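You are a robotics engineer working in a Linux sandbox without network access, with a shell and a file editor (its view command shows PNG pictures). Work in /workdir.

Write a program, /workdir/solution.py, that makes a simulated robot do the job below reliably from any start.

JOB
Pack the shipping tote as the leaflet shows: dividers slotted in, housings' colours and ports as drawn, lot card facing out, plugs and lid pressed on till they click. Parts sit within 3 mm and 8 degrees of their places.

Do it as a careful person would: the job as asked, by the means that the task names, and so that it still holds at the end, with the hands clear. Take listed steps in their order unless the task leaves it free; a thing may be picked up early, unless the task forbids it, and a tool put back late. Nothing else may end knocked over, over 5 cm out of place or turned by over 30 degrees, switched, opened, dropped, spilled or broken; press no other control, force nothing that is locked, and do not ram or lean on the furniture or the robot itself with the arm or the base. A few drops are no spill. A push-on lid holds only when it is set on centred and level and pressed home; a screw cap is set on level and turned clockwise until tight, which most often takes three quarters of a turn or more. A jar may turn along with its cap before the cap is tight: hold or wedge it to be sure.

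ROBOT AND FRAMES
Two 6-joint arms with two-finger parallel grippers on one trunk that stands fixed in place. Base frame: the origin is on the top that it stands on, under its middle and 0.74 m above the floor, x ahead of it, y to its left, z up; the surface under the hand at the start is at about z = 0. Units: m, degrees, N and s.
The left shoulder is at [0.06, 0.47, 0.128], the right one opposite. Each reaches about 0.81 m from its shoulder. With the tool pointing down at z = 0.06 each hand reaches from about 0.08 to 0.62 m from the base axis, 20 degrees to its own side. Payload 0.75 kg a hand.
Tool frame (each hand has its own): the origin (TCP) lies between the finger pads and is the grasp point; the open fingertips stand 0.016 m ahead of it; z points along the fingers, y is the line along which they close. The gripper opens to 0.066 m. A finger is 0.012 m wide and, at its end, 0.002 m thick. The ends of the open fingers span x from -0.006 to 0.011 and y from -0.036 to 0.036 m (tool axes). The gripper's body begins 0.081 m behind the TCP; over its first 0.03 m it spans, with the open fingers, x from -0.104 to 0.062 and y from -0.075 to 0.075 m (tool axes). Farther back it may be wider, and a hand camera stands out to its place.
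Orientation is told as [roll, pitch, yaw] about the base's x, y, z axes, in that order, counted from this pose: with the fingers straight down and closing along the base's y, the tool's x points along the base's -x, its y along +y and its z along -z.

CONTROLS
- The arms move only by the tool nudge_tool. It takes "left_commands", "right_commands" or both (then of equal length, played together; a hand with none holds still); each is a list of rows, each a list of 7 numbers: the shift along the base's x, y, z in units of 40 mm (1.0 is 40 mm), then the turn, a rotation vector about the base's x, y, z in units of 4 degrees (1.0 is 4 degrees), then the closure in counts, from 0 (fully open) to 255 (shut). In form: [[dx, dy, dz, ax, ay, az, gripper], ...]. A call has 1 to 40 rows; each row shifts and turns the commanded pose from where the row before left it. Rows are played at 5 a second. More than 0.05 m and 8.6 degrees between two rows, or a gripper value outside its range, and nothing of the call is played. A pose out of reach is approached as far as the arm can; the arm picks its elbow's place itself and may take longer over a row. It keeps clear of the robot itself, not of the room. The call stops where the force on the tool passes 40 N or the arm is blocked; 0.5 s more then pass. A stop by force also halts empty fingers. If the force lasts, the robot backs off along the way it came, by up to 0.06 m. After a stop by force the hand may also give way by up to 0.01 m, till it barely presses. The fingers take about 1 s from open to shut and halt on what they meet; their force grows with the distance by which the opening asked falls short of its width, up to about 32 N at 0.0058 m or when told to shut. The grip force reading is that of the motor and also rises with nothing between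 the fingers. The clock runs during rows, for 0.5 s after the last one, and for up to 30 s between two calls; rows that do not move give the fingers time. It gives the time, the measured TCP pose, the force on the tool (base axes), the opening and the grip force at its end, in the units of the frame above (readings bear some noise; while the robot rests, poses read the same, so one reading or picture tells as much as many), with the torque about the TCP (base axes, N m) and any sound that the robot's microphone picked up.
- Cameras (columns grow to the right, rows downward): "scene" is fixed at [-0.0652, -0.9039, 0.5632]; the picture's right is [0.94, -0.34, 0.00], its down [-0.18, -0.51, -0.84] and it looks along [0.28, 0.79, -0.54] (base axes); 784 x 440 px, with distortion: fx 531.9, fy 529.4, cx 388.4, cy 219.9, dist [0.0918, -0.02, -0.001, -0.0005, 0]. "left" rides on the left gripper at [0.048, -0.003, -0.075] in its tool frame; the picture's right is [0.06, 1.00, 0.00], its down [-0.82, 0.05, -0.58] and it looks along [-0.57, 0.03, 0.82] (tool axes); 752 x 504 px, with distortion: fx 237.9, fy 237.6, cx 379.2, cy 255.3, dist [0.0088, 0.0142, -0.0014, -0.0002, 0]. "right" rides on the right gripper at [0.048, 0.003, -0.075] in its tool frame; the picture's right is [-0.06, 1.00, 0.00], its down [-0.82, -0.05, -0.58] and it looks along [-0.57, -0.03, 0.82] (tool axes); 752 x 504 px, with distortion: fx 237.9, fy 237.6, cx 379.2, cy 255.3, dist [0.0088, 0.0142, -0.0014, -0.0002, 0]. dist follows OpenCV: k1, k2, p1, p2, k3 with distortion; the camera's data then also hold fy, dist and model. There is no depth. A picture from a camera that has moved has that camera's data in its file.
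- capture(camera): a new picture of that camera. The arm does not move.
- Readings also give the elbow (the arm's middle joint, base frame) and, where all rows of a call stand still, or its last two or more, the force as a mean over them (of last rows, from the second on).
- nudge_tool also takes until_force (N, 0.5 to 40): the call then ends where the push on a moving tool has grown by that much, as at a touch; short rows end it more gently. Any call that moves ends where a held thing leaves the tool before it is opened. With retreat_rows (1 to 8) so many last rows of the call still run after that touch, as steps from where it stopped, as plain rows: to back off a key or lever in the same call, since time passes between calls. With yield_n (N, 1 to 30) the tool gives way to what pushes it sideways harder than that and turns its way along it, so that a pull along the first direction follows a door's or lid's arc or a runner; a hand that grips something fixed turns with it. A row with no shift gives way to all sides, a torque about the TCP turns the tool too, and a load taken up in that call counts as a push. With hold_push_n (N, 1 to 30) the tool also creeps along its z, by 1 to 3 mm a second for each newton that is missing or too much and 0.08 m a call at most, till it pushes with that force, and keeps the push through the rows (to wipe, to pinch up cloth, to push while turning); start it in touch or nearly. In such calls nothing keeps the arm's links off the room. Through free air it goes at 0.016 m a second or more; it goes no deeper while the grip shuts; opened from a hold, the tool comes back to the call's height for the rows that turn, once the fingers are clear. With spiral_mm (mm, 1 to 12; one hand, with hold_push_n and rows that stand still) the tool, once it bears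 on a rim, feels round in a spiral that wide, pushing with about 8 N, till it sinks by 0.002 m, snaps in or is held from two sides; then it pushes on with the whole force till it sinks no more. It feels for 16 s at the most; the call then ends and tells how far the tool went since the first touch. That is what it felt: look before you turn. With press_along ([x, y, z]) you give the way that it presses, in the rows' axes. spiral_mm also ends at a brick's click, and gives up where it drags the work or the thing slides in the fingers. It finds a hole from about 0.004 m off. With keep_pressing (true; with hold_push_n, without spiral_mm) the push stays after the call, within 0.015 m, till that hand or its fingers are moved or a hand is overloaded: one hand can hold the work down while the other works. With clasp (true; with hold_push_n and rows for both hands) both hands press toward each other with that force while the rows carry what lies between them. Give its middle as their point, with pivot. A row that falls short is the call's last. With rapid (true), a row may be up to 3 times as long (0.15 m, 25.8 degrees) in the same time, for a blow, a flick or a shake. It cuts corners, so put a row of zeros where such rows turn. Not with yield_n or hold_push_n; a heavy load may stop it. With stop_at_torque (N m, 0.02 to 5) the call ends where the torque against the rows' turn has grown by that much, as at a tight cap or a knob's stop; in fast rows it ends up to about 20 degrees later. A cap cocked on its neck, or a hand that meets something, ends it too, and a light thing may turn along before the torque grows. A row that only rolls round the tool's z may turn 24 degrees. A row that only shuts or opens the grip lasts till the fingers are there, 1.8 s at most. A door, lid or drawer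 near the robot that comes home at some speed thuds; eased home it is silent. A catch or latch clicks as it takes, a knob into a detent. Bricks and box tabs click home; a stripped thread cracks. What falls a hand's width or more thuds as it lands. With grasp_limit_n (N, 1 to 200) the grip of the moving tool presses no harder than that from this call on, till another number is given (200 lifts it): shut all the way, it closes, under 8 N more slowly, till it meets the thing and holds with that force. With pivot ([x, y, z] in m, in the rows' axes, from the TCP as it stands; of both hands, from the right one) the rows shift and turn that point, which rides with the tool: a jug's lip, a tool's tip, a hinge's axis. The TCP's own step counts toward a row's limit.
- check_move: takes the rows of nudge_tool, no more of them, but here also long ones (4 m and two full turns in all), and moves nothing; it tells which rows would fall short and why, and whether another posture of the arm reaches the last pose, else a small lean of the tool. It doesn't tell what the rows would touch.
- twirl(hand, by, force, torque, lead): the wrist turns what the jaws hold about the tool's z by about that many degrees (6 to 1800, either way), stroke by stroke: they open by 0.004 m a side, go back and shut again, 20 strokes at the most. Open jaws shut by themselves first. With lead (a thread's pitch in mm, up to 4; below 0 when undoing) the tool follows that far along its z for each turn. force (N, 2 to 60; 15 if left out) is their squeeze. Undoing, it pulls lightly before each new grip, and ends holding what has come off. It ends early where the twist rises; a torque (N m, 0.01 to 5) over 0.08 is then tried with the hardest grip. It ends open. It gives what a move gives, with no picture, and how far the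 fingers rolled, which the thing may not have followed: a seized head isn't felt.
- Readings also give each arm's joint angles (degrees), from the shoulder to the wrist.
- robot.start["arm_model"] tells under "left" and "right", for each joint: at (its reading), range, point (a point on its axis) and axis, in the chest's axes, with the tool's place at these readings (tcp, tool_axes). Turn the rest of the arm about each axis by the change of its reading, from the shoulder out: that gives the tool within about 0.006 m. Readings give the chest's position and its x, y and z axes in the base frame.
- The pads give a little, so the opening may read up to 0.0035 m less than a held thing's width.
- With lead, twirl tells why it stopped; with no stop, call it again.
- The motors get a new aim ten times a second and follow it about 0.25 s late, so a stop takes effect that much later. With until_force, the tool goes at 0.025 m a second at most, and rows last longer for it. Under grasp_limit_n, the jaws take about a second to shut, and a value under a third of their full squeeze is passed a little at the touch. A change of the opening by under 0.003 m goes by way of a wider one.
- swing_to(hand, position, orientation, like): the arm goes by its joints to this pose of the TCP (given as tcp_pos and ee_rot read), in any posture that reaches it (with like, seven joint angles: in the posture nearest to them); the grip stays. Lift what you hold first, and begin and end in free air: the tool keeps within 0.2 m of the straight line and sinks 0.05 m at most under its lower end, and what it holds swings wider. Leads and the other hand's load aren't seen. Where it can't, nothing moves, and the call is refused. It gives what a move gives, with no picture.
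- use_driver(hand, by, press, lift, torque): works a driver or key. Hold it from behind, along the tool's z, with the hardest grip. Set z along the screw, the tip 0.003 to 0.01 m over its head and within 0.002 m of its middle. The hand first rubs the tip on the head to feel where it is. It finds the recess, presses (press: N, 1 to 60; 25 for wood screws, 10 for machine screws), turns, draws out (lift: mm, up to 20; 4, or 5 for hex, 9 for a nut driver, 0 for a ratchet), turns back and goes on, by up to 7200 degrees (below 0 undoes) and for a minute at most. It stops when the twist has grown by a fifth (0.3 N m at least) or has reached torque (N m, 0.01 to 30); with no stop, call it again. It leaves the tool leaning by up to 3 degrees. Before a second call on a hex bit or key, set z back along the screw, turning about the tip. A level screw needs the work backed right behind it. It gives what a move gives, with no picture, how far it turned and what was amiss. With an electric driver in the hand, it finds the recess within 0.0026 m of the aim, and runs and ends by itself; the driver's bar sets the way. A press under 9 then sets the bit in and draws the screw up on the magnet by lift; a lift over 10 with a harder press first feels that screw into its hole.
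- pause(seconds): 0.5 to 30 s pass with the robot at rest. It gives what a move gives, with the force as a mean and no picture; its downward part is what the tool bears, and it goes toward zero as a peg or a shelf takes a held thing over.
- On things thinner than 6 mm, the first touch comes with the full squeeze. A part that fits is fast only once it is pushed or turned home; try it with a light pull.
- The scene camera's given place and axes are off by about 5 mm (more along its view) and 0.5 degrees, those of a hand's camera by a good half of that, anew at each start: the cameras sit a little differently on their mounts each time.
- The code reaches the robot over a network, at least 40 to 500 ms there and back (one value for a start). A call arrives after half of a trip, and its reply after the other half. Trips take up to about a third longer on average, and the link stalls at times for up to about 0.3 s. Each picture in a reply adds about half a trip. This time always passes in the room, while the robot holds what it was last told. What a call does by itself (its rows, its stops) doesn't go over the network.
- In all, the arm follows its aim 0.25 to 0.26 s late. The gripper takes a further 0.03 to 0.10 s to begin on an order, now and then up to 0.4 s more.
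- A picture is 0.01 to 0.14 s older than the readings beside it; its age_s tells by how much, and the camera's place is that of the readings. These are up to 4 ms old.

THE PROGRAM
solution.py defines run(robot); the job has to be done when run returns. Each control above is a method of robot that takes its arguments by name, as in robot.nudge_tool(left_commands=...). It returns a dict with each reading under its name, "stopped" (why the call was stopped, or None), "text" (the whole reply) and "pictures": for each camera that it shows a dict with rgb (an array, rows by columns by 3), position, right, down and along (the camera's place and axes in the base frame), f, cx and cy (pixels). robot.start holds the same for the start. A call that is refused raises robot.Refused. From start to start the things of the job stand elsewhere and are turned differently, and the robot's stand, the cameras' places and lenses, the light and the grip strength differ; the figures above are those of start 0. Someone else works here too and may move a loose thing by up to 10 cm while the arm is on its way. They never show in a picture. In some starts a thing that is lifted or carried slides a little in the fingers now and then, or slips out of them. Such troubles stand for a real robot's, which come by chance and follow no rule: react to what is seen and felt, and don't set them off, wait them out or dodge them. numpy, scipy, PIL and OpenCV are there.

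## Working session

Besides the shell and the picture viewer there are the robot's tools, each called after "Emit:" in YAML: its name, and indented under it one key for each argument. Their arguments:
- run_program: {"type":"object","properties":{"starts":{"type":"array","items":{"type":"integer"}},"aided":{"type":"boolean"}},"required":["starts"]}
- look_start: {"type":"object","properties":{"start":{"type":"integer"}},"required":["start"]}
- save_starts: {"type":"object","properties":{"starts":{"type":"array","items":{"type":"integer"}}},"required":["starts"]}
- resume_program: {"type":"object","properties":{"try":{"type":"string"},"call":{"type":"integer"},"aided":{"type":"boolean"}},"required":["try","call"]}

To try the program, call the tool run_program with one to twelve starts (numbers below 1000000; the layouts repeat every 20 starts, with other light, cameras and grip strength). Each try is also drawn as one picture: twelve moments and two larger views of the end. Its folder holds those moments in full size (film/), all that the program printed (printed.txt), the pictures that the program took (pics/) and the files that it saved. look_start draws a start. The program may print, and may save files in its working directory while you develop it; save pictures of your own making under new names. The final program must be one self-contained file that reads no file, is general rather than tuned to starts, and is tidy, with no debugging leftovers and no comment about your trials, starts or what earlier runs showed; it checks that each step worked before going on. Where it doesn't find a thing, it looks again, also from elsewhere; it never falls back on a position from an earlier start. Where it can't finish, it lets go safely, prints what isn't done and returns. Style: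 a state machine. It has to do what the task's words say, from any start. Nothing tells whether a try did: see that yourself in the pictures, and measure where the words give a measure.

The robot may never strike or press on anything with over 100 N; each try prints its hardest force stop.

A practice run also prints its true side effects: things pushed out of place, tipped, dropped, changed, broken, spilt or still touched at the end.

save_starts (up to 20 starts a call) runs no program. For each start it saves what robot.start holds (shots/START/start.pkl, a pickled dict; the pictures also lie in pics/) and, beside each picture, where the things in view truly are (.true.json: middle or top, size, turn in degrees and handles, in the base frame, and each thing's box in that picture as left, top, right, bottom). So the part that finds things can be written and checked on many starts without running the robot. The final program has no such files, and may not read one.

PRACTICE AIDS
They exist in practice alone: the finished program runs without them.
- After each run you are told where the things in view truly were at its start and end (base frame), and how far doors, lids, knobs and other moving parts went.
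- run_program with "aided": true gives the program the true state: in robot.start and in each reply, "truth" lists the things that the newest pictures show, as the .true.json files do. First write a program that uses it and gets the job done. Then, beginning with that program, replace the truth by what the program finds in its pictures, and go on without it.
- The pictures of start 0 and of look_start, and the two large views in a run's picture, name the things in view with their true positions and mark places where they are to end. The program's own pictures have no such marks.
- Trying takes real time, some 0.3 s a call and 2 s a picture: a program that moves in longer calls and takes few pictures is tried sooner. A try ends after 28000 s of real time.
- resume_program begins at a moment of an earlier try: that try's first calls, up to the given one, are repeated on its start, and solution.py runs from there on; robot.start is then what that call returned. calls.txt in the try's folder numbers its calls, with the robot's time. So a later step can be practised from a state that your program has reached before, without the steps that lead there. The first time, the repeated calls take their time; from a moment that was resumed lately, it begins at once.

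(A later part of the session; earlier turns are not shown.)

```bash
cd /workdir && cat src/90_packer.py && cat src/85_surveyor.py
```

```text
# ------------------------------------------------------------------- packing

class State(Enum):
    PREPARE = auto()
    CHOOSE = auto()
    PICK = auto()
    DRAG = auto()
    CARRY = auto()
    HAND_OVER = auto()
    INSERT = auto()
    SET_DOWN = auto()
    CHECK = auto()
    INSPECT = auto()
    RECOVER = auto()
    LEAVE = auto()
    DONE = auto()


class Packer:
    """The state machine. Each state is a method that returns the next state."""
    PATIENCE = 14

    def __init__(self, robot):
        self.scene = Scene(robot)
        self.planner = Planner(self.scene)
        self.surveyor = Surveyor(self.scene, self.planner)
        self.handler = Handler(self.scene, self.planner)
        self.prepared = self.inspected = False
        self.part = self.place = self.leg = None
        self.attempts = self.most = 0

    def run(self):
        state = State.PREPARE
        while state is not State.DONE:
            try:
                state = getattr(self, state.name.lower())()
            except Trouble as trouble:
                print(f"{state.name.lower()}: {trouble}")
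                self.attempts += 1
                if state is State.LEAVE:
                    break
                state = State.RECOVER if self.attempts < self.PATIENCE else State.LEAVE
        missing = [place.shape.name for place in chain(*STEPS) if place not in self.scene.filled]
        print("Not done: " + ", ".join(missing) if missing else "The tote is packed.")

    @property
    def target(self):
        return self.place.target(self.scene.tote)

    def prepare(self):
        self.surveyor.place_cameras()
        self.surveyor.find_leaflet()
        self.surveyor.find_tote()
        self.surveyor.calibrate_arms()
        self.surveyor.survey()
        self.prepared = True
        return State.CHOOSE

    def due(self):
        """The empty places of the first step that is not done."""
        steps = ([place for place in step if place not in self.scene.filled] for step in STEPS)
        return next(filter(None, steps), [])

    def choose(self):
        """Takes the easiest part and place of those that are due."""
        places = self.due()
        if not places or self.attempts >= self.PATIENCE:
            return State.LEAVE
        shape = places[0].shape
        if shape is LID and not self.inspected:
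            return State.INSPECT
        if not self.surveyor.search(shape):
            print(f"No {shape.name} is to be found.")
            return State.LEAVE
        options = []
        for part in self.surveyor.known(shape):
            picks = self.planner.picks(part, 15 if part.upright else 5)
            for place in places:
                leg = self.planner.onto(part, picks, place.target(self.scene.tote))
                ease = (not leg.wants_only_a_push, leg.cost) if leg else (True, np.inf)
                options.append(((not self.scene.in_tote(part), *ease), part, picks, place))
        options.sort(key=lambda option: option[0])
        self.attempts += 1
        for _, self.part, picks, self.place in options:
            self.leg = self.planner.plan(self.part, picks, self.target)
            if self.leg:
                return State.PICK
        _, self.part, _, self.place = options[0]
        self.leg = self.planner.drag(self.part, self.target)
        if self.leg:
            return State.DRAG
        self.surveyor.examine_anew(self.part)
        return State.CHOOSE

    def drag(self):
        self.handler.drag(self.part, self.leg)
        self.planner.withdraw(self.leg.arm)
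        self.surveyor.examine_anew(self.part)
        return State.CHOOSE

    def onward(self):
        if self.leg.final:
            return State.INSERT
        return State.HAND_OVER if self.leg.taker else State.SET_DOWN

    def pick(self):
        if self.handler.pick(self.part, self.leg):
            return self.onward()
        self.planner.withdraw(self.leg.arm)
        if not self.part.upright:
            self.surveyor.examine_anew(self.part)
        return State.CHOOSE

    def hold(self):
        """A leg that begins with the grasp in which the part is held now."""
        leg = self.leg if self.leg.arm.held else self.leg.taker
        return replace(leg, grasp=inverse(leg.arm.held.pose), cost=0.0, final=True, taker=None)

    def carry(self):
        """Plans anew for a part that is in the hand."""
        leg = (self.place in self.due() and self.planner.plan(self.part, [self.hold()], self.target)
               or self.planner.put_aside(self.part, self.hold()))
        if leg is None:
            return State.LEAVE
        self.leg = leg
        return self.onward()

    def hand_over(self):
        self.handler.hand_over(self.leg)
        return State.CARRY

    def insert(self):
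        self.handler.insert(self.leg, self.place)
        return State.CHECK

    def set_down(self):
        self.handler.set_down(self.leg)
        return State.CHOOSE

    def sits(self, place, view):
        """Whether a picture shows a part in its place."""
        thing, room = Thing(place.shape, place.pose), (4 if place.carrier else 2.7) * MM
        if not self.handler.measure_packed(view, thing):
            return False
        off = thing.corners - Thing(place.shape, place.pose).corners
        if length(off.mean(0)) > room or length(off).max() > 1.5 * room:
            return False
        self.scene.filled[place] = thing
        return True

    def verify(self, places, views=()):
        """Looks at packed parts, if need be from all sides; seeks those that are not in place."""
        doubtful = list(places)
        for place in places:
            spot = apply(self.scene.tote, place.pose[:3, 3])
            views = chain(views, self.surveyor.views_round(spot))
            while place in doubtful and (sight := next(views, None)):
                if self.scene.follow_tote(*sight):
                    doubtful = [other for other in doubtful if not self.sits(other, sight[1])]
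            views = ()
        for place in doubtful:
            if place.carrier not in doubtful:
                print(f"The {place.shape.name} is not in its place.")
                del self.scene.filled[place]
                self.surveyor.examine_tote(place.shape)
        return not doubtful

    def check(self):
        arm, place = self.leg.arm, self.place
        self.scene.filled[place] = Thing(place.shape, place.pose)
        arm.grip(WIDEST)
        places = [place] + [place.carrier] * bool(place.carrier)
        if self.verify(places, [(arm, self.scene.look(arm))]) and len(self.scene.filled) > self.most:
            self.most, self.attempts = len(self.scene.filled), 0
        return State.CHOOSE

    def inspect(self):
        """Looks over all that is packed, before the lid hides it."""
        self.inspected = self.verify(list(self.scene.filled))
        return State.CHOOSE

    def recover(self):
        """Frees the hands and finds out what they hold and where things are now."""
        dropped = [arm.held.within(arm.tool) for arm in self.scene.arms if arm.lost_load]
        for arm in self.scene.arms:
            if arm.lost_load:
                arm.held = None
            elif arm.held and arm.burdened:
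                self.handler.unburden(arm)
            self.planner.withdraw(arm)
        if not self.prepared:
            return State.PREPARE
        self.scene.calibration.tote_touched()
        self.surveyor.find_tote()
        for thing in dropped:
            if not self.surveyor.examine(thing.shape, thing.middle, 0.13):
                self.surveyor.examine_tote(thing.shape)
        if not any(arm.held for arm in self.scene.arms):
            return State.CHOOSE
        if self.place.carrier in self.scene.filled:
            self.verify([self.place.carrier])
        return State.CARRY

    def leave(self):
        """Lets go of whatever is held and takes both hands clear."""
        for arm in self.scene.arms:
            leg = arm.held and self.planner.put_aside(self.part, self.hold())
            if leg:
                self.handler.set_down(leg)
            self.planner.withdraw(arm)
            self.planner.park(arm)
        return State.DONE


def run(robot):
    Packer(robot).run()


# ----------------------------------------------------------------- surveying

class Surveyor:
    """Takes the hand cameras round the table to find things."""
    SPOTS = ((0.1, -0.24), (0.27, -0.36), (0.45, -0.38), (0.36, -0.14),
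             (0.16, 0.05), (0.42, 0.08), (0.25, 0.33), (0.48, 0.38))

    def __init__(self, scene, planner):
        self.scene, self.planner = scene, planner

    def place_cameras(self):
        """Draws the hands back and finds where the cameras sit on them."""
        for arm in reversed(self.scene.arms):
            arm.move(shift(0.27 - arm.tool[0, 3], 0, max(0.24 - arm.tool[2, 3], 0)) @ arm.tool, 0.2)
            for lean, y in ((25, 0.38), (35, 0.3), (10, 0.45), (0, 0.25)):
                pose = standing(0.3, y * np.sign(arm.shoulder[1]), 0, 0.22) @ turn_y(lean * DEG)
                arm.follow([arm.posture(pose @ DOWNWARD)])
                if self.scene.calibrate_camera(arm):
                    break

    def find_leaflet(self):
        arm = self.scene.arms[0]
        for y, elevation in ((0.0, 42), (0.08, 55), (-0.05, 50)):
            pose = viewpoint((0.52, y, 0.06), -8 * DEG, elevation * DEG, 0.38)
            if self.planner.view_from(arm, [pose]):
                leaflet = leaflet_in(self.scene.look(arm), standing(0.5, -0.04))
                if leaflet:
                    self.scene.leaflet = leaflet
                    return
        raise Trouble("the leaflet's stand is not in sight")

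    def nearer_first(self, spot):
        return sorted(self.scene.arms, key=lambda arm: length(arm.shoulder[:2] - spot[:2]))

    def views_of(self, spot, elevations=(80, 70, 60, 50), turn=0.0, distance=0.33):
        """A picture of a spot from each hand that can get one, the free or nearer one first."""
        for arm in sorted(self.nearer_first(spot), key=lambda arm: bool(arm.held)):
            poses = [viewpoint((*spot[:2], 0), azimuth + turn, elevation * DEG, distance)
                     for elevation in elevations for azimuth in (0, bearing(arm, spot))]
            if self.planner.view_from(arm, poses):
                yield arm, self.scene.look(arm)

    def views_round(self, spot):
        yield from self.views_of(spot, distance=0.22)
        yield from self.views_of(spot, (60, 50, 68), distance=0.22)
        yield from self.views_of(spot, (40, 30), distance=0.3)

    def find_tote(self):
        spots = [(0.28, 0.05), (0.35, 0.04), (0.2, 0.05), (0.28, -0.06), (0.28, 0.16)]
        known = self.scene.tote is not None
        for elevations, spot in product(((85, 75, 65, 55), (50, 40)),
                                        [self.scene.tote[:2, 3]] + spots if known else spots):
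            for arm, view in self.views_of(spot, elevations, distance=0.36):
                if known and self.scene.follow_tote(arm, view) or self.scene.find_tote(arm, view):
                    return
        raise Trouble("the tote is not in sight")

    def calibrate_arms(self):
        """Each hand looks at the tote from several sides, to learn its arm's errors."""
        looks = ((0, 70, 0.3), (0, 62, 0.19), (35, 80, 0.23), (-40, 75, 0.21), (80, 85, 0.19),
                 (0, 45, 0.27), (25, 50, 0.25), (-25, 50, 0.25), (0, 55, 0.36), (0, 35, 0.3))
        for arm in self.scene.arms:
            learnt = 0
            for turn, elevation, distance in looks:
                middle = apply(self.scene.tote, (0, 0, 0.04))
                azimuth = bearing(arm, middle) + turn * DEG * np.sign(arm.shoulder[1])
                pose = viewpoint(middle, azimuth, elevation * DEG, distance)
                if learnt < 5 and self.planner.view_from(arm, [pose], room=0.03):
                    learnt += self.scene.track_tote(arm, self.scene.look(arm), least=0.75)
            if learnt < 3:
                raise Trouble("the tote is not where it was")
            if arm is self.scene.arms[0]:
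                self.find_leaflet()

    def look_at(self, spot, **angles):
        for arm, view in islice(self.views_of(spot, **angles), 1):
            self.scene.track_tote(arm, view, least=0.8)
            self.scene.notice_wood(view)
            self.scene.notice(view)

    def survey(self):
        for spot in self.SPOTS:
            self.look_at(spot)

    def known(self, shape):
        return [thing for thing in self.scene.loose if thing.shape is shape and not thing.unsure]

    def _leads(self, shape):
        """Where something was seen that might be a part of this shape."""
        return [thing.middle for thing in self.scene.loose if thing.shape is shape] + [
            spot for shapes, spot in reversed(self.scene.leads) if shape in shapes
            and all(thing.distance(spot) > 0.015 for thing in self.scene.loose)]

    def examine(self, shape, spot, radius):
        """Seeks a part that lies anyhow near a spot, from three sides; tells if it is there."""
        sightings = []
        distance = 0.2 + shape.body.half[0] / 2
        for turn, elevation in ((0, 85), (50, 62), (-50, 62), (0, 55), (0, 72), (90, 70), (-90, 70)):
            angles = (elevation,), turn * DEG, distance + 0.05 * (not sightings)
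            for arm, view in islice(self.views_of(spot, *angles), int(len(sightings) < 3)):
                self.scene.track_tote(arm, view, least=0.8)
                pixels = self.scene.stray_patch(view, shape, spot, radius)
                if pixels is not None:
                    sightings.append((view, pixels))
                    spot, radius = view.locate(pixels.mean(0), 0.025)[0], 0.06
        thing = posed(shape, sightings, self.scene.obstacles()) if len(sightings) > 1 else None
        if thing is not None:
            self.scene.remember(thing)
        return thing is not None

    def read_mark(self, thing):
        """Looks at an unsure thing from either side, to see which way its mark faces."""
        sides = [np.arctan2(*(sign * thing.pose[1::-1, 1])) for sign in (1, -1)]
        for side, arm in product(sides, self.nearer_first(thing.middle)):
            poses = [viewpoint(thing.middle, side + turn * DEG, elevation * DEG, 0.2)
                     for elevation in (55, 65) for turn in (0, 30, -30)]
            if thing.unsure and self.planner.view_from(arm, poses):
                view = self.scene.look(arm)
                fit = best_match(view, thing, on_table(thing.pose, 3, 3), self.scene.wood_solids())
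                thing = faced([view], Thing(thing.shape, fit.pose if fit.good() else thing.pose))
                self.scene.remember(thing)

    def examine_anew(self, part):
        for thing in list(self.scene.loose):
            if thing.shape is part.shape and thing.distance(part.middle) < 5 * MM:
                self.scene.forget(thing)
        self.examine(part.shape, part.middle, 0.06)

    def examine_tote(self, shape):
        return self.examine(shape, self.scene.tote[:3, 3], 0.15)

    def search(self, shape):
        """Follows up leads and goes over the table, from ever new angles, till it finds a part."""
        for angles in ({"distance": 0.26 + shape.body.half[0] / 2},
                       {"elevations": (55, 65, 45), "distance": 0.24},
                       {"elevations": (65, 75, 55), "turn": 40 * DEG, "distance": 0.28}):
            self._visit(shape, lambda spot: self.look_at(spot, **angles))
            for thing in [thing for thing in self.scene.loose if thing.shape is shape]:
                if not self.known(shape):
                    self.read_mark(thing)
            if not any(thing.shape is shape for thing in self.scene.loose):
                self._visit(shape, lambda spot: self.examine(shape, spot, 0.06))
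                self._visit(shape, lambda spot: self.look_at(spot, **angles), self.SPOTS)
        if not self.known(shape):
            self.examine_tote(shape)
        return bool(self.known(shape))

    def _visit(self, shape, look, more=()):
        seen = []
        while not self.known(shape):
            spots = [np.array(spot[:2]) for spot in self._leads(shape) + list(more)
                     if all(length(old - spot[:2]) > 0.04 for old in seen)]
            if not spots:
                return
            seen.append(spots[0])
            look(spots[0])
```

```bash
cd /workdir && cat src/20_shapes.py
```

```text
# -------------------------------------------------------------------- shapes

TABLE, NEUTRAL, WHITE, RED, ORANGE, PURPLE, YELLOW, BLUE, WOOD, DARK, GREEN, ANY = (
    1 << bit for bit in range(12))

# One point of an edge: where it is, the way the edge runs, the normals and depths of
# the faces that meet there, the colours on its inner side and those that must not be
# on its outer side, and whether the inner side is lighter (1) or darker (-1).
EDGE = np.dtype([("at", float, 3), ("run", float, 3), ("face", float, (2, 3)),
                 ("depth", float, 2), ("inner", int), ("not_outer", int),
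                 ("lighter", float), ("painted", bool)])
UP = np.array([0.0, 0.0, 1.0])


def edge_points(at, run, face, side, depth, inner, not_outer, lighter, painted):
    points = np.zeros(len(at), EDGE)
    points["at"], points["run"], points["depth"] = at, run, depth
    points["face"][:, 0], points["face"][:, 1] = face, side
    points["inner"], points["not_outer"] = inner, not_outer
    points["lighter"], points["painted"] = lighter, painted
    return points


def line(start, end, face, side, depth=(1, 1), inner=ANY, not_outer=0, lighter=0,
         painted=False):
    start, end = np.array(start, float), np.array(end, float)
    count = max(int(length(end - start) / MM), 3)
    at = np.linspace(start, end, count)[1:-1]
    return edge_points(at, unit(end - start), face, side, depth, inner, not_outer, lighter,
                       painted)


def compass(count):
    angles = np.linspace(0, 2 * np.pi, count, endpoint=False)
    return np.c_[np.cos(angles), np.sin(angles), 0 * angles]


def circle(x, z, radius, face=UP, inner=ANY, not_outer=0, lighter=0, painted=False):
    """A level circle, given in millimetres."""
    out = compass(int(14 * radius))
    return edge_points(((x, 0, z) + radius * out) * MM, np.cross(UP, out), face, out, (1, 1),
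                       inner, not_outer, lighter, painted)


class Block:
    """A box along the axes, given by its ranges in millimetres."""

    def __init__(self, x, y, z):
        self.low, self.high = np.sort(np.array([x, y, z], float)).T * MM
        self.middle, self.half = (self.low + self.high) / 2, (self.high - self.low) / 2
        self.corners = np.array(list(product(*zip(self.low, self.high))))

    def borders(self):
        """Each of the twelve edges as its two ends and its two faces' normals."""
        axes = np.eye(3)
        for (i, j), a, b in product(((2, 0), (2, 1), (0, 1)), (1, -1), (1, -1)):
            face, side = a * axes[i], b * axes[j]
            middle = self.middle + (face + side) * self.half
            reach = np.cross(face, side) * self.half
            yield middle - reach, middle + reach, face, side

    def edges(self, colour, outlined=True):
        return np.concatenate([
            line(start, end, face, side, (2 * abs(side) @ self.half, 2 * abs(face) @ self.half),
                 colour, colour * outlined, lighter=face[2] > 0)
            for start, end, face, side in self.borders()])

    def mouth(self):
        """The upper edges of a dark hollow of this size."""
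        return np.concatenate([line(start, end, face, side, lighter=-1, painted=True)
                               for start, end, face, side in self.borders() if face[2] > 0])

    def skeleton(self, spacing=0.015):
        """Points along its edges."""
        return np.vstack([np.linspace(start, end, int(length(end - start) / spacing) + 2)
                          for start, end, _, _ in self.borders()])

    def distance(self, points):
        beyond = abs(points - self.middle) - self.half
        return length(np.maximum(beyond, 0)) + np.minimum(beyond.max(-1), 0)

    def crossing(self, points, way, margin):
        """After what shares of a way the rays from points enter and leave it."""
        way = np.where(abs(way) < 1e-9, 1e-9, way)
        a, b = (self.low - margin - points) / way, (self.high + margin - points) / way
        return np.minimum(a, b).max(-1), np.maximum(a, b).min(-1)

    def hides(self, points, eye, margin):
        """Whether it stands between each point and the eye."""
        enter, leave = self.crossing(points, eye - points, margin)
        return (enter < leave) & (enter > 0) & (enter < 1) | (self.distance(points) < -0.6 * MM)


class Drum(Block):
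    """An upright cylinder about the origin, given in millimetres."""

    def __init__(self, radius, z):
        super().__init__((-radius, radius), (-radius, radius), z)
        self.radius = radius * MM
        self.corners = np.vstack([(radius * compass(12) + height * UP) * MM for height in z])

    def flanks(self, colour):
        """Lines along its side, two of which make its outline."""
        out = compass(48)
        return np.concatenate([
            line(self.radius * out[k] + self.low * UP, self.radius * out[k] + self.high * UP,
                 out[k - 1], out[k + 1], inner=colour, not_outer=colour)
            for k in range(0, 48, 2)])

    def distance(self, points):
        return np.maximum(length(points[..., :2]) - self.radius, super().distance(points))

    def crossing(self, points, way, margin):
        enter, leave = super().crossing(points, way, margin)
        speed = np.maximum(length(way[..., :2]), 1e-9)
        nearest = -(points * way)[..., :2].sum(-1) / speed ** 2
        gap = length((points + nearest[..., None] * way)[..., :2])
        half = np.sqrt(np.maximum((self.radius + margin / 2) ** 2 - gap ** 2, 0)) / speed
        return np.maximum(enter, nearest - half), np.minimum(leave, nearest + half)


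@dataclass
class Grip:
    """Fingers close along this frame's y and reach so deep past its origin."""
    frame: np.ndarray
    width: float
    depth: float
    cost: float = 0.0


@dataclass
class Mark:
    """A face that is known by a dark spot, or one of a colour, beside a light one."""
    normal: np.ndarray
    dark: np.ndarray
    light: np.ndarray
    colour: int = None


@dataclass(eq=False)
class Shape:
    """A kind of thing. Its origin is the middle of its underside.

    It looks and fits the same in `twins` headings. Rests are the turns in which it
    may lie on the table, upright first. It is righted by quarter turns about its `axle`.
    """
    name: str
    colour: int
    body: Block
    edges: np.ndarray
    solids: list
    grips: tuple = ()
    twins: int = 1
    rests: tuple = (np.eye(4),)
    mark: Mark = None
    axle: tuple = None

    def alike(self, pose):
        return [pose @ turn_z(2 * np.pi * k / self.twins) for k in range(self.twins)]

    def resting(self, place, turn):
        """Its pose when it lies, so turned, with its middle over a place."""
        corners = apply(turn, np.vstack([solid.corners for solid in self.solids]))
        return place @ shift(*-apply(turn, self.body.middle)[:2], -corners[:, 2].min()) @ turn


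@dataclass(eq=False)
class Thing:
    """A shape at a pose; it is unsure while it is not known which way its mark faces."""
    shape: Shape
    pose: np.ndarray
    unsure: bool = False

    @property
    def middle(self):
        return apply(self.pose, self.shape.body.middle)

    @property
    def corners(self):
        return apply(self.pose, np.vstack([solid.corners for solid in self.shape.solids]))

    @property
    def solids(self):
        return [(self.pose, solid) for solid in self.shape.solids]

    @property
    def upright(self):
        return self.pose[2, 2] > 0.9

    def distance(self, point):
        return self.shape.body.distance(apply(inverse(self.pose), point))

    def within(self, pose):
        """The same thing, told in the frame in which its own frame has this pose."""
        return Thing(self.shape, pose @ self.pose)


def patch(x, y, z):
    """A grid of points over ranges given in millimetres."""
    return np.array(list(product(*(np.unique(np.linspace(*r, 5)) for r in (x, y, z))))) * MM


def plate(name, size, mark, tops, sides, depth=7, colour=WHITE, twins=2):
    """It is held at some places of its top edge, the first by choice, or across its height."""
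    long, thick, high = size
    body = Block((-long / 2, long / 2), (-thick / 2, thick / 2), (0, high))
    grips = [Grip(shift(x * MM, 0, (high - 6) * MM), thick * MM, depth * MM, 2 * (abs(x) > tops[0]))
             for x in tops]
    grips += [Grip(shift(x * MM, 0, high / 2 * MM) @ turn_x(90 * DEG), high * MM,
                   (thick / 2 - 1) * MM, abs(x) / 40) for side in sides for x in (side, -side)]
    return Shape(name, colour, body, body.edges(colour), [body], grips, twins,
                 (np.eye(4), turn_x(90 * DEG)), mark)


def notches(places, z):
    dark = np.vstack([patch((x - 1, x + 1), (-1.5, -1.5), z) for x in places])
    return Mark(np.array([0, -1.0, 0]), dark, dark * (1, 1, -1) + 0.032 * UP)


def housing(name, colour):
    body = Block((-30, 30), (-14, 14), (0, 22))
    port = circle(PORT_X / MM, 22, 4.4, lighter=-1, painted=True)
    grips = [Grip(standing(0, 0, 90 * DEG, 11 * MM), 60 * MM, 2 * MM, 2)]
    for x in (0, -18, 18):
        at = shift(x * MM, 0, 11 * MM)
        grips += [Grip(at, 28 * MM, -4 * MM, 4 * bool(x)),
                  Grip(at @ turn_x(90 * DEG), 22 * MM, -5 * MM, 4 * bool(x))]
    mark = Mark(UP, patch((-15, -11), (-2, 2), (22, 22)), patch((8, 15), (-3, 3), (22, 22)))
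    return Shape(name, colour, body, np.concatenate([body.edges(colour), port]), [body], grips, 1,
                 (np.eye(4), turn_x(90 * DEG), turn_y(90 * DEG)), mark, axle=(1, 0, 0))


def plug():
    solids = [Drum(4, (0, 6)), Drum(7.5, (6, 8.5)), Drum(6.75, (8.5, 21))]
    outline = {"inner": RED, "not_outer": RED}
    edges = [circle(0, 21, 6.75, **outline), circle(0, 8.2, 7.5, **outline),
             circle(0, 6.2, 7.5, -UP, **outline), circle(0, 0.2, 3.9, -UP, **outline),
             solids[0].flanks(RED), solids[2].flanks(RED)]
    return Shape("plug", RED, Block((-6, 6), (-6, 6), (4, 21)), np.concatenate(edges), solids,
                 [Grip(shift(z=15.5 * MM), 13.5 * MM, 4 * MM)], 12,
                 (np.eye(4), turn_y(93 * DEG), turn_y(np.pi)), axle=(0, 1, 0))


def lid():
    body = Block((-116, 116), (-68, 68), (7, 10))
    handle, skirt = Block((-35, 35), (-9, 9), (10, 27)), Block((-111, 111), (-63, 63), (0, 7))
    return Shape("lid", BLUE, body, body.edges(BLUE), [body, handle, skirt],
                 [Grip(shift(z=20 * MM), 18 * MM, 5 * MM)], 2, axle=(1, 0, 0))


def tote():
    body = Block((-116, 116), (-68, 68), (0, 50))
    holder = Block((-36, 36), (-85.8, -68), (0, 20))
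    walls = [Block((112 * s, 116 * s), (-68, 68), (0, 50)) for s in (1, -1)]
    walls += [Block((-116, 116), (64 * s, 68 * s), (0, 50)) for s in (1, -1)]
    holder_edges = holder.edges(YELLOW)
    top_rim = (holder_edges["at"][:, 1] < -0.07) & (holder_edges["at"][:, 2] > 0.0195)
    edges = [body.edges(NEUTRAL), holder_edges[top_rim],
             Block((-112.4, 112.4), (-64.35, 64.35), (9, 50)).mouth(),
             Block((-30.9, 30.9), (-82.1, -78.3), (2, 20)).mouth()]
    foam = Block((-112, 112), (-64, 64), (0, 9))
    return Shape("tote", NEUTRAL, body, np.concatenate(edges), walls + [holder, foam])


def obstacle(name, body, colour=ANY):
    return Shape(name, colour, body, body.edges(colour), [body])


PORT_X = -0.013
TOTE, PLUG, LID = tote(), plug(), lid()
LONG_DIVIDER = plate("long divider", (222, 3, 32), notches((-38, 38), (19, 29)),
                     (0, -60, 60), (24, 55, 80))
SHORT_DIVIDER = plate("short divider", (126, 3, 32), notches([0], (3, 13)), (19, -19), (15, 45))
GREEN_BAND = Mark(np.array([0, -1.0, 0]), patch((-24, 24), (-1, -1), (24, 40)),
                  patch((-24, 24), (-1, -1), (0, 16)), GREEN)
CARD = plate("lot card", (60, 2, 40), GREEN_BAND, (0, -17, 17), [18], 3.5, WHITE | GREEN, 1)
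PURPLE_HOUSING = housing("purple housing", PURPLE)
ORANGE_HOUSING = housing("orange housing", ORANGE)
PARTS = (LONG_DIVIDER, SHORT_DIVIDER, CARD, PURPLE_HOUSING, ORANGE_HOUSING, PLUG, LID)
LEAFLET = obstacle("leaflet", Block((0, 2), (-210, 210), (0, 300)), WHITE)
LEAFLET_LEAN = turn_y(30 * DEG)
WALL = obstacle("wall behind the leaflet", Block((210, 500), (-1000, 1000), (0, 1000)))

FINGERTIP = np.array([3.2, 0, 16]) * MM


def finger_edges(opening):
    """The straight parts of the fingers' outlines, in tool axes."""
    parts = []
    for s in (1, -1):
        for start, end, side in (((8, 0, 16), (-0.5, 0, 16), (0, -s, 0)),
                                 ((-2.7, 0.4, 11), (-24.2, 6.47, -48), (0, -s, 0)),
                                 ((9.5, 3.2, 13), (15.34, 15.94, -16), (1, 0, 0))):
            ends = (np.array([start, end]) * MM + (0, opening / 2, 0)) * (1, s, 1)
            parts.append(line(*ends, -UP, side, inner=DARK, lighter=-1, painted=True))
    return np.concatenate(parts)


def finger_hulls(opening):
    """Convex sets of points that enclose the fingers, in tool axes."""
    wedge = list(product((-1.5, 9), (0, 2), [16])) + list(product((-28, 23), (5, 33), [-55]))
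    knuckle = [(x, y, z) for y in (4, 26) for x, z in
               ((30, -44), (31, -60), (20, -75), (0, -90), (-30, -90), (-30, -55))]
    return [(np.array(hull) * MM + (0, opening / 2, 0)) * (1, s, 1)
            for hull in (wedge, knuckle) for s in (1, -1)]


def finger_points(opening):
    """Points on the fingers' skin, in tool axes."""
    back = np.r_[0:20:4, 20:40:5, 40:75:10]
    rim = [np.c_[x, y, 16 - back] for x in (-2.5 - 0.35 * back, 4 - 0.08 * back, 9 + 0.2 * back)
           for y in (0.1 * back, np.minimum(2 + 0.44 * back, 26))]
    return np.vstack([(np.vstack(rim) * MM + (0, opening / 2, 0)) * (1, s, 1) for s in (1, -1)])


def finger_solids(opening):
    """Steps that enclose both fingers, in tool axes."""
    half = opening / 2 / MM
    return [Block((-3 - 0.35 * back, 9 + 0.2 * back), (-wide, wide), (16 - back, 16 - front))
            for front, back in ((0, 10), (10, 22), (22, 40), (40, 97))
            for wide in [half + min(2 + 0.44 * back, 26)]]


HAND_SOLIDS = [Block((-44, 24), (-75, 75), (-111, -81)), Block((24, 62), (-15, 15), (-98, -70)),
               Block((-125, -44), (-24, 24), (-158, -95)), Block((-48, 28), (-32, 32), (-225, -111))]
HAND_POINTS = np.vstack([solid.skeleton(0.03) for solid in HAND_SOLIDS])
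```

```bash
cd /workdir && cat src/30_vision.py; cat dev/rp.py; cat dev/k5.py
```

```text
# -------------------------------------------------------------------- vision

OPPONENT = np.float32([[0.3, 0.59, 0.11], [0.7, -0.7, 0], [0.35, 0.35, -0.7]]).T


@dataclass
class Fit:
    """A shape found in a picture, with the share and number of edge points that agree.

    Weakest is that share among the points that place it along its worst axis.
    """
    pose: np.ndarray
    covariance: np.ndarray
    share: float = 0.0
    count: int = 0
    weakest: float = 0.0

    def good(self, share=0.55, count=12):
        return self.share >= share and self.count >= count and self.weakest >= 0.7 * share


def rectangle(points):
    """The pose, length and width of the smallest rectangle on the table under points."""
    (x, y), sides, angle = cv2.minAreaRect(np.float32(points[:, :2] / MM))
    yaw = (angle + 90 * (sides[1] > sides[0])) * DEG
    return standing(x * MM, y * MM, yaw), max(sides) * MM, min(sides) * MM


class View:
    """A picture of a hand camera, with its colours classed and the camera's pose."""
    SHAPE_DOUBT = 0.5 * MM

    def __init__(self, picture, pose, table_colour=None):
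        self.focal = np.array([picture["f"], picture.get("fy", picture["f"])])
        self.centre = np.array([picture["cx"], picture["cy"]])
        self.distortion = np.array(picture.get("dist", np.zeros(5)), float)
        self.pose = pose
        rgb = np.asarray(picture["rgb"], np.float32)
        self.size = np.array(rgb.shape[1::-1])
        self.free = np.ones(rgb.shape[:2], np.uint8)
        self.blue = rgb[..., 2]
        self.image = cv2.GaussianBlur(rgb, (0, 0), 0.6) @ OPPONENT
        self.table_colour = (125, 143, 117) if table_colour is None else table_colour
        self.classes = self._classify(cv2.GaussianBlur(rgb, (0, 0), 0.9) + 4)

    def _classify(self, rgb):
        """Colour classes as bits, with the table's green as the white balance."""
        red, blue = np.log(rgb[..., 0] / rgb[..., 1]), np.log(rgb[..., 2] / rgb[..., 1])
        table = (abs(red + 0.15) < 0.1) & (abs(blue + 0.22) < 0.11) & (rgb[..., 1] > 70)
        if table.mean() > 0.03:
            self.table_colour = np.median(rgb[table][::7], axis=0)
        red -= np.log(self.table_colour[0] / self.table_colour[1]) + 0.15
        blue -= np.log(self.table_colour[2] / self.table_colour[1]) + 0.22
        light = rgb.max(axis=2) / self.table_colour[1]
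        lit = light > 0.22
        table = (red + blue < -0.24) & (abs(red + 0.15) < 0.15) & (blue < -0.1) & lit
        neutral = ((abs(red) < 0.19) & (abs(blue + 0.04) < 0.21) | ~lit) & ~table
        tests = {
            TABLE: table,
            NEUTRAL: neutral,
            WHITE: neutral & (red - blue > 0.06) & (light > 0.5),
            RED: (red > 0.4) & (blue < 0.02) & (blue > -0.2 - 0.3 * red) & lit,
            ORANGE: (red > 0.41) & (blue < -0.6) & (blue < -0.2 - 0.5 * red) & lit,
            PURPLE: (red > 0.0) & (blue > 0.2) & lit,
            YELLOW: (abs(red - 0.25) < 0.16) & (blue < -0.62) & lit,
            BLUE: (red < np.where(light > 0.8, -0.02, -0.17)) & (blue > 0.2) & lit,
            WOOD: (abs(red - 0.25) < 0.2) & (abs(blue + 0.4) < 0.22) & lit,
            DARK: light < 0.55,
            GREEN: (red < -0.35) & (blue < 0) & lit,
        }
        classes = np.full(light.shape, ANY, np.uint16)
        for bit, test in tests.items():
            classes[test] |= bit
        return classes

    @property
    def eye(self):
        return self.pose[:3, 3]

    def project(self, points):
        """Pixels of points in the base frame; far outside if they are out of sight."""
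        seen = (points - self.eye) @ self.pose[:3, :3]
        flat = seen[..., :2] / np.maximum(seen[..., 2:], 0.002)
        x, y = np.clip(flat[..., 0], -2, 2), np.clip(flat[..., 1], -2, 2)
        k1, k2, p1, p2, k3 = self.distortion
        r = np.minimum(x * x + y * y, 4)
        skew = np.stack([2 * p1 * x * y + p2 * (r + 2 * x * x),
                         p1 * (r + 2 * y * y) + 2 * p2 * x * y], axis=-1)
        radial = 1 + r * (k1 + r * (k2 + r * k3))
        return (flat * radial[..., None] + skew) * self.focal + self.centre

    def rays(self, pixels):
        flat = (np.array(pixels, float).reshape(-1, 1, 2) - self.centre) / self.focal
        flat = cv2.undistortPoints(flat, np.eye(3), self.distortion).reshape(-1, 2)
        return unit(np.c_[flat, np.ones(len(flat))]) @ self.pose[:3, :3].T

    def locate(self, pixels, height):
        """Where the rays through pixels come down to a height."""
        rays = self.rays(pixels)
        return self.eye + rays * ((height - self.eye[2]) / np.minimum(rays[:, 2], -1e-3))[:, None]

    def cover(self, points, margin=4):
        """Marks the convex hull of points in the base frame as hidden."""
        ahead = (points - self.eye) @ self.pose[:3, 2] - 0.02
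        if ahead.max() > 0:
            cuts = [a + (b - a) * front / (front - back) for (a, front), (b, back)
                    in product(zip(points, ahead), repeat=2) if front > 0 >= back]
            points = np.vstack([points[ahead > 0], *cuts])
            hull = cv2.convexHull(np.clip(self.project(points), -9000, 9000).astype(np.int32))
            cv2.fillConvexPoly(self.free, hull, 0)
            cv2.polylines(self.free, [hull], True, 0, 2 * margin)

    def without(self, colour):
        """The same view, with the broad patches of a colour marked as hidden."""
        cores = cv2.erode((self.classes & colour > 0).astype(np.uint8), np.ones((21, 21), np.uint8))
        view = copy(self)
        view.free = self.free & ~cv2.dilate(cores, np.ones((27, 27), np.uint8))
        return view

    def _at(self, image, pixels):
        index = np.clip(np.rint(pixels), 0, self.size - 1).astype(int)
        return image[index[..., 1], index[..., 0]]

    def shows(self, pixels, border=4):
        inside = ((pixels > border) & (pixels < self.size - 1 - border)).all(-1)
        return inside & (self._at(self.free, pixels) > 0)

    def share(self, points, colour):
        """The share of the points in sight that have a colour; 0 if few are in sight."""
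        pixels = self.project(points)
        shown = self.shows(pixels)
        if shown.mean() < 0.25:
            return 0.0
        return float((self._at(self.classes, pixels[shown]) & colour > 0).mean())

    def contrast(self, mark, pose):
        """How plainly a mark shows, from -1 to 1; None if it would not be in sight."""
        pixels = self.project(apply(pose, np.stack([mark.dark, mark.light])))
        shown = self.shows(pixels)
        if (unit(apply(inverse(pose), self.eye) - mark.dark[0]) @ mark.normal < 0.25
                or shown.mean(1).min() < 0.5):
            return None
        if mark.colour:
            return np.subtract(*(self._at(self.classes, pixels) & mark.colour > 0).mean(1))
        dark, light = (self._at(self.blue, pixels) * shown).sum(1) / shown.sum(1)
        return (light - dark) / (light + dark + 10)

    def blobs(self, colour, least, opened=1, closed=1):
        """The pixels of each patch of a colour, with threads and gaps of so many pixels gone."""
        mask = (self.classes & colour > 0).astype(np.uint8) & self.free
        for kind, size in ((cv2.MORPH_CLOSE, closed), (cv2.MORPH_OPEN, opened)):
            mask = cv2.morphologyEx(mask, kind, np.ones((size, size), np.uint8))
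        count, labels, stats, _ = cv2.connectedComponentsWithStats(mask)
        for label in range(1, count):
            left, top, width, height, area = stats[label]
            if area >= least:
                inside = labels[top:top + height, left:left + width] == label
                yield np.argwhere(inside)[:, ::-1] + (left, top)

    def footprint(self, pixels, height):
        """The pose, length and width of the rectangle round a patch that lies at a height."""
        outline = cv2.convexHull(pixels.astype(np.int32))[:, 0]
        return rectangle(self.locate(outline, height))

    def overlap(self, pixels, points):
        """How well, from 0 to 1, the hull of a patch and that of points cover each other."""
        square = np.array(list(product((-2, 2), repeat=2)))
        a, b = (cv2.convexHull((p[:, None] + square).reshape(-1, 2).astype(np.float32))
                for p in (pixels, np.clip(self.project(points), -9000, 9000)))
        both = max(cv2.intersectConvexConvex(a, b)[0], 0)
        return both / (cv2.contourArea(a) + cv2.contourArea(b) - both)

    def search(self, block, colour, pose, covariance, rim=0.006, rounds=7):
        """The pose near a guess at which a block's outline best encloses a colour."""
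        votes = np.where(self.classes & colour > 0, 1.0, -1.0) * self.free
        sums = np.pad(np.cumsum(votes, axis=1), ((1, 1), (1, 0)))
        random = np.random.default_rng(0)
        root = np.linalg.cholesky(covariance + 1e-12 * np.eye(6))
        draws = random.normal(size=(500, 6))
        for _ in range(rounds):
            poses = pose @ motion(draws @ root.T)
            inside = self._enclosed(sums, block, 0, poses)
            score = 1.7 * inside - 0.7 * self._enclosed(sums, block, rim, poses)
            score -= 0.002 * abs(score).max() * (draws ** 2).sum(1)
            best = draws[np.argsort(-score)[:20]]
            scatter = np.linalg.cholesky(np.cov(best.T) + 1e-5 * np.eye(6))
            parents = best[random.integers(8, size=150)]
            draws = np.vstack([best[:4], parents + random.normal(size=(150, 6)) @ scatter.T * 0.8])
        return pose @ motion(root @ best[0])

    def _enclosed(self, sums, block, grown, poses):
        """Sums the votes within a block's outline for many poses, along that outline."""
        start, end, face, side = (np.array(part) for part in zip(*block.borders()))
        start, end = (p + grown * np.sign(p - block.middle) * (1, 1, 0) for p in (start, end))
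        rotations, origins = poses[:, :3, :3], poses[:, :3, 3]
        toward = np.einsum("kji,kj->ki", rotations, self.eye - origins)[:, None] - start
        sense = 1.0 * ((toward * side).sum(-1) > 0) - ((toward * face).sum(-1) > 0)
        which, border = np.nonzero(sense)
        points = np.linspace(start, end, 13, axis=1)[border] @ rotations[which].transpose(0, 2, 1)
        pixels = self.project(points + origins[which, None])
        rows = np.clip(pixels[..., 1], 0, self.size[1] - 1)
        middle = (pixels[:, 1:] + pixels[:, :-1]) / 2 + (0.5, 1)
        index = np.rint(np.clip(middle, 0, self.size + (0, 1))).astype(int)
        parts = (sums[index[..., 1], index[..., 0]] * np.diff(rows)).sum(1)
        return np.bincount(which, parts * sense[which, border], len(poses))

    def _visible(self, edges, pose, screens):
        """The edge points in sight, about 5 pixels apart, and the way out at each."""
        toward = apply(inverse(pose), self.eye) - edges["at"]
        distance = length(toward)
        keep = np.arange(len(edges)) % np.clip(np.rint(distance / 0.05), 1, 4) == 0
        edges, toward, distance = edges[keep], toward[keep], distance[keep]
        facing = np.einsum("nfi,ni->nf", edges["face"], toward) / distance[:, None]
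        breadth = facing * edges["depth"] * self.focal[0] / distance[:, None]
        plain, away = breadth > 1.8, (facing < 0) | (breadth < 0.3) & (edges["depth"] > 0)
        outline = plain.any(1) & away.any(1) & ~edges["painted"]
        crease = plain.all(1) & (edges["lighter"] != 0) & ~edges["painted"]
        face, side = edges["face"][:, 0], edges["face"][:, 1]
        outward = side + face * (1.0 * outline - crease)[:, None]
        edges["not_outer"][crease] = 0
        edges["lighter"][outline & (edges["not_outer"] > 0)] = 0
        points = apply(pose, edges["at"])
        keep = outline | crease | edges["painted"] & (facing[:, 0] > 0.2)
        keep &= self.shows(self.project(points))
        for place, block in screens:
            into = inverse(pose if place is None else place)
            keep[keep] = ~block.hides(apply(into, points[keep]), apply(into, self.eye), 1.2 * MM)
        return edges[keep], outward[keep]

    def _match(self, edges, pixels, normals, reach):
        """How far along its normal each edge point is seen, and whether it is seen."""
        pace = 0.5 if reach.max() < 8 else 1.0
        steps = np.arange(-np.ceil(reach.max()) - 3, np.ceil(reach.max()) + 3.1, pace)
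        grid = pixels[:, None] + steps[:, None] * normals[:, None]
        along = normals[:, None, ::-1] * (1.3, -1.3)
        colours = sum(cv2.remap(self.image, (grid + k * along).astype(np.float32), None,
                                cv2.INTER_CUBIC, borderMode=cv2.BORDER_REPLICATE)
                      for k in (-1, 0, 1)) / 3
        slope = np.gradient(colours, pace, axis=1)
        lighter = edges["lighter"][:, None]
        strength = np.where(lighter == 0, length(slope), -lighter * slope[..., 0])
        classes, gap = self._at(self.classes, grid), int(2 / pace)
        inner = np.roll(classes & edges["inner"][:, None] > 0, gap // 2, axis=1)
        inner |= np.roll(inner, gap // 2, axis=1) | np.roll(inner, gap, axis=1)
        outer = np.roll(classes & edges["not_outer"][:, None] == 0, -gap, axis=1)
        before, after = np.roll(strength, 1, axis=1), np.roll(strength, -1, axis=1)
        peaks = (strength >= before) & (strength > after) & (strength > 2.2) & inner
        peaks &= (abs(steps) <= reach[:, None]) & self.shows(grid, 2)
        score = (peaks * strength / (abs(strength) + 8) * (0.3 + outer)
                 * np.exp(-(steps / reach[:, None]) ** 2))
        at = np.arange(len(edges)), score.argmax(1)
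        bulge = np.minimum(before[at] - 2 * strength[at] + after[at], -1e-6)
        between = np.clip(0.5 * (before[at] - after[at]) / bulge, -1, 1)
        return steps[at[1]] + pace * between, score[at] > 0

    def fit(self, edges, guess, covariance, screens=(), start=None, reach=12.0):
        """The pose at which edges lie on those of the picture, given a guess's covariance.

        Screens are (pose, block) pairs that may hide edges; those with no pose
        belong to the thing itself. Reach is how far to seek, in pixels.
        """
        pose = guess if start is None else start
        prior = np.linalg.inv(covariance)
        for limit in [r for r in (reach, reach * 0.7, reach * 0.45, reach * 0.3) if r > 3] + [3, 2.2]:
            seen, outward = self._visible(edges, pose, screens)
            if len(seen) < 5:
                return Fit(pose, covariance)
            at = seen["at"]
            pixels = self.project(apply(pose, at))
            rates = np.stack([self.project(apply(pose, at + 1e-5 * axis)) - pixels
                              for axis in np.eye(3)], axis=-1) / 1e-5
            normals = unit(np.einsum("nij,nj->ni", rates, seen["run"]))[:, ::-1] * (1, -1)
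            normals *= np.sign(np.einsum("ni,nij,nj->n", normals, rates, outward))[:, None]
            pull = np.einsum("ni,nij->nj", normals, rates)
            slopes = np.c_[pull, np.cross(at, pull)]
            doubt = np.sqrt(((slopes @ covariance) * slopes).sum(1))
            grain = np.maximum(length(pull) * self.SHAPE_DOUBT, 1)
            gaps, found = self._match(seen, pixels, normals,
                                      np.minimum(2.2 * grain + 3 * doubt, limit * grain))
            gaps, slopes = gaps / grain, slopes / grain[:, None]
            drawn, step = as_step(inverse(guess) @ pose), np.zeros(6)
            trust = 1 / (0.3 ** 2 * (1.5 + found.sum() / 40))
            for scale in np.linspace(limit / 2, limit / 4.5, 6):
                weights = trust * found / (1 + ((gaps - slopes @ step) / scale) ** 2) ** 2
                information = prior + slopes.T @ (weights[:, None] * slopes)
                step = np.linalg.solve(information, slopes.T @ (weights * gaps) - prior @ drawn)
            pose = pose @ motion(step)
        agree = found & (abs(gaps - slopes @ step) < 1.1)
        says = unit(pull) ** 2
        weakest = ((agree @ says + 5) / (says.sum(0) + 5)).min()
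        return Fit(pose, np.linalg.inv(information), agree.mean(), int(agree.sum()), weakest)


"""Offline replay of a recorded run."""
import sys,pickle,glob,re,io,cv2,numpy as np
sys.path[:0]=['/workdir/dev','/workdir']
def recs(run):
    f=open(f'/workdir/runs/{run}/rec.pkl','rb');L=[]
    while True:
        try: L.append(pickle.load(f))
        except EOFError: return L
def picfiles(run):
    return sorted(glob.glob(f'/workdir/runs/{run}/pics/*.png'),key=lambda f:int(f.split('/')[-1].split('_')[0]))
class End(BaseException): pass
class Replay:
    class Refused(Exception): pass
    def __init__(s,run,out=None,until=10**9):
        s.L=recs(run);s.n=0;s.out=out or sys.stdout;s.until=until;s.t=0
        F=picfiles(run);s.F=[f for f in F if '/000_' not in f];s.k=0
        s.start=s.L[0][2]
        for c,p in s.start['pictures'].items(): p['rgb']=cv2.imread(f'/workdir/runs/{run}/pics/000_{c}.png')[:,:,::-1]
    def __getattr__(s,m):
        def f(**k):
            if s.n+1>=len(s.L) or s.n>=s.until: raise End()
            s.n+=1;mm,kk,r=s.L[s.n]
            if mm!=m or (m=='capture' and kk!=k): print('DIVERGED at',s.n,m,mm);raise End()
            r=dict(r);r['pictures']={c:dict(p) for c,p in r['pictures'].items()};s.t=r.get('time_s',s.t)
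            if m=='capture':
                for c,p in r['pictures'].items():
                    assert s.F[s.k].endswith(c+'.png'),(s.F[s.k],c);p['rgb']=cv2.imread(s.F[s.k])[:,:,::-1];s.k+=1
            return r
        return f
def load(path='/workdir/solution.py'):
    import types
    m=types.ModuleType('sol');sys.modules['sol']=m;exec(compile(open(path).read(),path,'exec'),m.__dict__)
    m.VIEWS={}
    i=m.View.__init__
    def init(s,p,*a,**k): i(s,p,*a,**k);s.rgb=p['rgb'];s.n=m.G['r'].n;m.VIEWS[s.n]=s if m.KEEP(s.n) else None
    m.View.__init__=init;m.KEEP=lambda n:True
    return m
def replay(m,run,until=10**9,out=None):
    m.VIEWS.clear();r=Replay(run,out or io.StringIO(),until)
    try: m.run(r)
    except End: pass
    return m.G.get('p')
def gam(a,g=0.7): return (255*(a/255.)**g).astype(np.uint8)
def show(m,v,things=(),s=1,g=.7,dim=True):
    im=gam(np.ascontiguousarray(v.rgb[:,:,::-1]),g)
    if dim: im[v.free==0]=im[v.free==0]//3*2
    im=cv2.resize(im,None,fx=s,fy=s,interpolation=cv2.INTER_CUBIC)
    for t in things:
        pose=t.pose;seen,outward=v._visible(t.shape.edges,pose,[(None,b) for b in t.shape.solids]+list(getattr(t,'screens',[])))
        if len(seen)<2: continue
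        at=seen['at'];P=lambda x:v.project(m.apply(pose,x));px=P(at);n=m.unit(P(at+1e-5*seen['run'])-px)[:,::-1]*(1,-1)
        n*=np.sign(((P(at+1e-5*outward)-px)*n).sum(1))[:,None]
        gaps,found=v._match(seen,px,n,np.full(len(px),2.5))
        for p,gp,f in zip(px,gaps,found):
            cv2.circle(im,tuple((((p+.5)*s-.5)*16).astype(int).tolist()),14 if s<2 else 24,(0,0,255) if not f else (0,255,0) if abs(gp)<1.1 else (0,255,255) if gp>0 else (255,128,0),-1,cv2.LINE_AA,4)
    return im
def zoom(m,v,things,out=420,margin=15,g=.7,on=None):
    px=np.clip(v.project(things[0].corners if on is None else on),0,v.size);c=(px.min(0)+px.max(0))/2;r=(px.max(0)-px.min(0)).max()/2+margin;s=min(out/(2*r),6)
    im=show(m,v,things,s,g);return cv2.getRectSubPix(im,(out,out),tuple(((c+.5)*s).tolist()))
from mont import mont
def fits(run,ns,out=330,path=None,m=None,tote=False,margin=15):
    "zoomed pictures of the part fits made at these calls"
    m=m or load(path or f'/workdir/runs/{run}/solution.py');m.KEEP=lambda n:False;ims=[];lab=[];f=m.View.fit
    def g(v,edges,guess,cov,screens=(),*a,**k):
        r=f(v,edges,guess,cov,screens,*a,**k)
        sh=[s for s in m.PARTS+((m.TOTE,) if tote else ()) if s.edges is edges]
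        if v.n in ns and sh:
            t=m.Thing(sh[0],r.pose);t.screens=screens;ims.append(zoom(m,v,[t],out,margin));lab.append('%d %.2f'%(v.n,r.share))
        return r
    m.View.fit=g
    try: replay(m,run,max(ns))
    except m.Trouble: pass
    m.View.fit=f
    return ims,lab
def pic(run,n):
    L=recs(run);F=[f for f in picfiles(run) if '/000_' not in f];assert L[n][0]=='capture'
    return gam(cv2.imread(F[sum(l[0]=='capture' for l in L[:n])]))
def truth(L,n,*names,ymax=0.2):
    return ' | '.join('%s %s y%d t%d z%s'%(t['name'].split()[0],np.rint(np.array(t['centre'])*1e3).astype(int),t['yaw'],t['tilt'],np.rint(np.array(t['foot_top_z'])*1e3).astype(int)) for t in L[n][2].get('truth',[]) if any(x in t["name"] for x in names) and t["centre"][1]<ymax)
def loadrun(run,new=False):
    "the run's own program, or the present source with the run's dev part"
    s=open(f'/workdir/runs/{run}/solution.py').read().replace("'unsure'*t.unsure","'unsure'*bool(t.unsure)")
    if new: s=open('/workdir/dev/core.py').read()+s[s.index('import pickle as _pk'):]
    open('/tmp/sol_%s.py'%run,'w').write(s);return load('/tmp/sol_%s.py'%run)
def state(run,n,new=False,keep=None):
    "replays up to call n and what the program then computes"
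    m=loadrun(run,new);m.KEEP=lambda k:k in (keep or (n,));return m,replay(m,run,n)
def overlay(run,n,s=1):
    m,p=state(run,n);v=m.VIEWS[n];sc=p.scene
    return show(m,v,[m.Thing(m.TOTE,sc.tote)]+[a.held.within(a.tool) for a in sc.arms if a.held],s)
"zooms on the held part, with its pose as estimated after these calls: run:n,n,.. ..."
import sys;sys.path.insert(0,'/workdir/dev')
from rp import *
ims=[];lab=[]
for a in sys.argv[1:]:
    run,ns=a.split(':');ns=list(map(int,ns.split(',')))
    m=loadrun(run);m.KEEP=lambda k:False;f=m.Handler.measure_held
    def g(h,arm,viewer,v):
        r=f(h,arm,viewer,v)
        if v.n in ns: ims.append(zoom(m,v,[arm.held.within(arm.tool)],250,22));lab.append('%s:%d'%(run[9:],v.n))
        return r
    m.Handler.measure_held=g;replay(m,run,max(ns))
mont(ims,6,'v/m.png',1,lab)
```

```bash
cd /workdir && rm -f v/m.png && python3 dev/k5.py 023_start26:416,418 023_start27:422,424 >/dev/null 2>&1; ./lg 023_start26 408 440 170; ls v/m.png
```

```text
413 grip 12.4
415 at [-0.5 -1.3 55.5 -1.3 -1.4 0.1] F [-0.5 -3.8 -1.2] w12.4 
416 tote right 0.99 312 [-0.1 -0. -0.1 0.1 0. 0.1]
416 held right 0.97 38 [-0.3 0.2 0.1 0.6 0.5 -0. ] 
416 packed 0.94 79 [-0.4 -0.2 -0.1 0.2 -0.1 0. ] 
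417 at [-0.3 0.4 12.7 -0.1 -0.2 -0.2] F [ 1.8 3.2 -0.2] w12.4 
418 tote right 0.92 342 [-0.2 0.2 0.2 -0. 0. -0. ]
418 held right 0.79 26 [ 6.3 -0.1 11.1 -0.1 -46.1 0.4] 
418 packed 0.84 47 [-0.2 -0.1 0. -0. -0. 0. ] 
420 at [-6.8 -5.5 26.9 -2.2 3.3 4.3] F [ 0.1 -3.3 -0.1] w12.4 
421 at [-0.9 -2.4 13.4 -0.5 1.2 1. ] F [-0.8 -3.9 -0.5] w12.4 
422 at [-1.9 -1. 10.8 0.2 0.7 0.5] F [-1.1 -3.1 1. ] w12.4 
423 at [-2.1 -0.5 10.3 0.4 0.6 0.5] F [-0.6 -0.2 3.4] w12.4 
424 at [-2.3 -2.7 6.4 0.8 -0.2 1.1] F [-3.1 -4.3 23.7] w12.4 push
425 at [-2.4 -2.2 7. 1.1 -0.3 1. ] F [-0.9 -1.5 3. ] w12.4 push
426 at [-3.4 -1.7 6.2 1.2 -0.2 1.4] F [-2.8 -8.2 33.7] w12.4 push
427 at [-3.4 -1.2 7. 1.3 -0.3 1.2] F [-0.7 -2.7 0.8] w12.4 push
427 SEAT False {'feel': False}
428 at [-1.3 -1.4 46. 0.1 -1. -0.1] F [-0.2 1.6 -2. ] w12.4 
429 tote right 0.98 207 [-0.2 -0.3 -0.1 -0. 0. -0. ]
429 held right 0.97 32 [ -1.4 -0.2 -8.7 -0. -13.8 0.2] 
429 packed 1.00 25 [-0. 0.7 0. -0. 0. -0.4] 
430 at [-1.5 0.4 18.9 -0.4 0.6 0.3] F [0. 0.2 1.7] w12.4 
431 tote right 1.00 210 [-0.1 -0.2 0. 0. 0. -0. ]
431 held right 0.97 38 [ 3.3 0. 3.2 -0.7 -6.5 0.1] 
431 packed 1.00 22 [-0.1 0.3 0. 0. 0. 0.1] 
432 at [-2.5 -2. 18. -1.5 1.6 1.1] F [-0.7 -1.7 8. ] w12.4 
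433 TEXT ['stopped in row 7 (right hand): the force on the tool passed its limit at 41 N (the readings are from after the stop); the commanded pose is now the measured on
433 at [-6.3 -2.2 16.8 -2. 0.6 2.3] F [-0.2 0.8 1.9] w12.4 push
434 at [-6.3 -2.2 16.9 -1.9 0.6 2.3] F [0.4 0.1 0.7] w12.4 push
435 TEXT ['stopped in row 7 (right hand): the force on the tool passed its limit at 46 N (the readings are from after the stop); the commanded pose is now the measured on
435 at [-10. -1.9 13.4 -3.3 0.1 3.7] F [-0.6 0. 1.5] w12.4 push
436 at [-10. -2. 13.4 -3.3 0.1 3.6] F [0.9 0.4 0.5] w12.4 push
436 SEAT False {'feel': False}
437 at [-0.6 0.7 48.6 -0. -0.6 -0.3] F [ 0.6 0.8 -2.1] w12.4 
438 tote right 0.99 120 [ 0.1 0.1 -0.1 0. -0. 0. ]
438 held right 1.00 40 [ 0. -0.1 0.3 -0.3 1. -0. ] 
438 packed 0.95 37 [ 0.1 -0. -0. -0.1 0. -0. ] 
439 at [-1. -0.2 20.8 0.3 0.6 0.2] F [-0.4 0.9 6.9] w12.4 
440 tote right 1.00 207 [-0.1 -0.3 -0.1 0. -0. -0. ]
440 held right 1.00 39 [ 0. -0.1 0.2 -0.4 0.8 -0. ] 
440 packed 1.00 33 [-0. 0.1 0.1 0.1 0. -0. ] 
v/m.png
```

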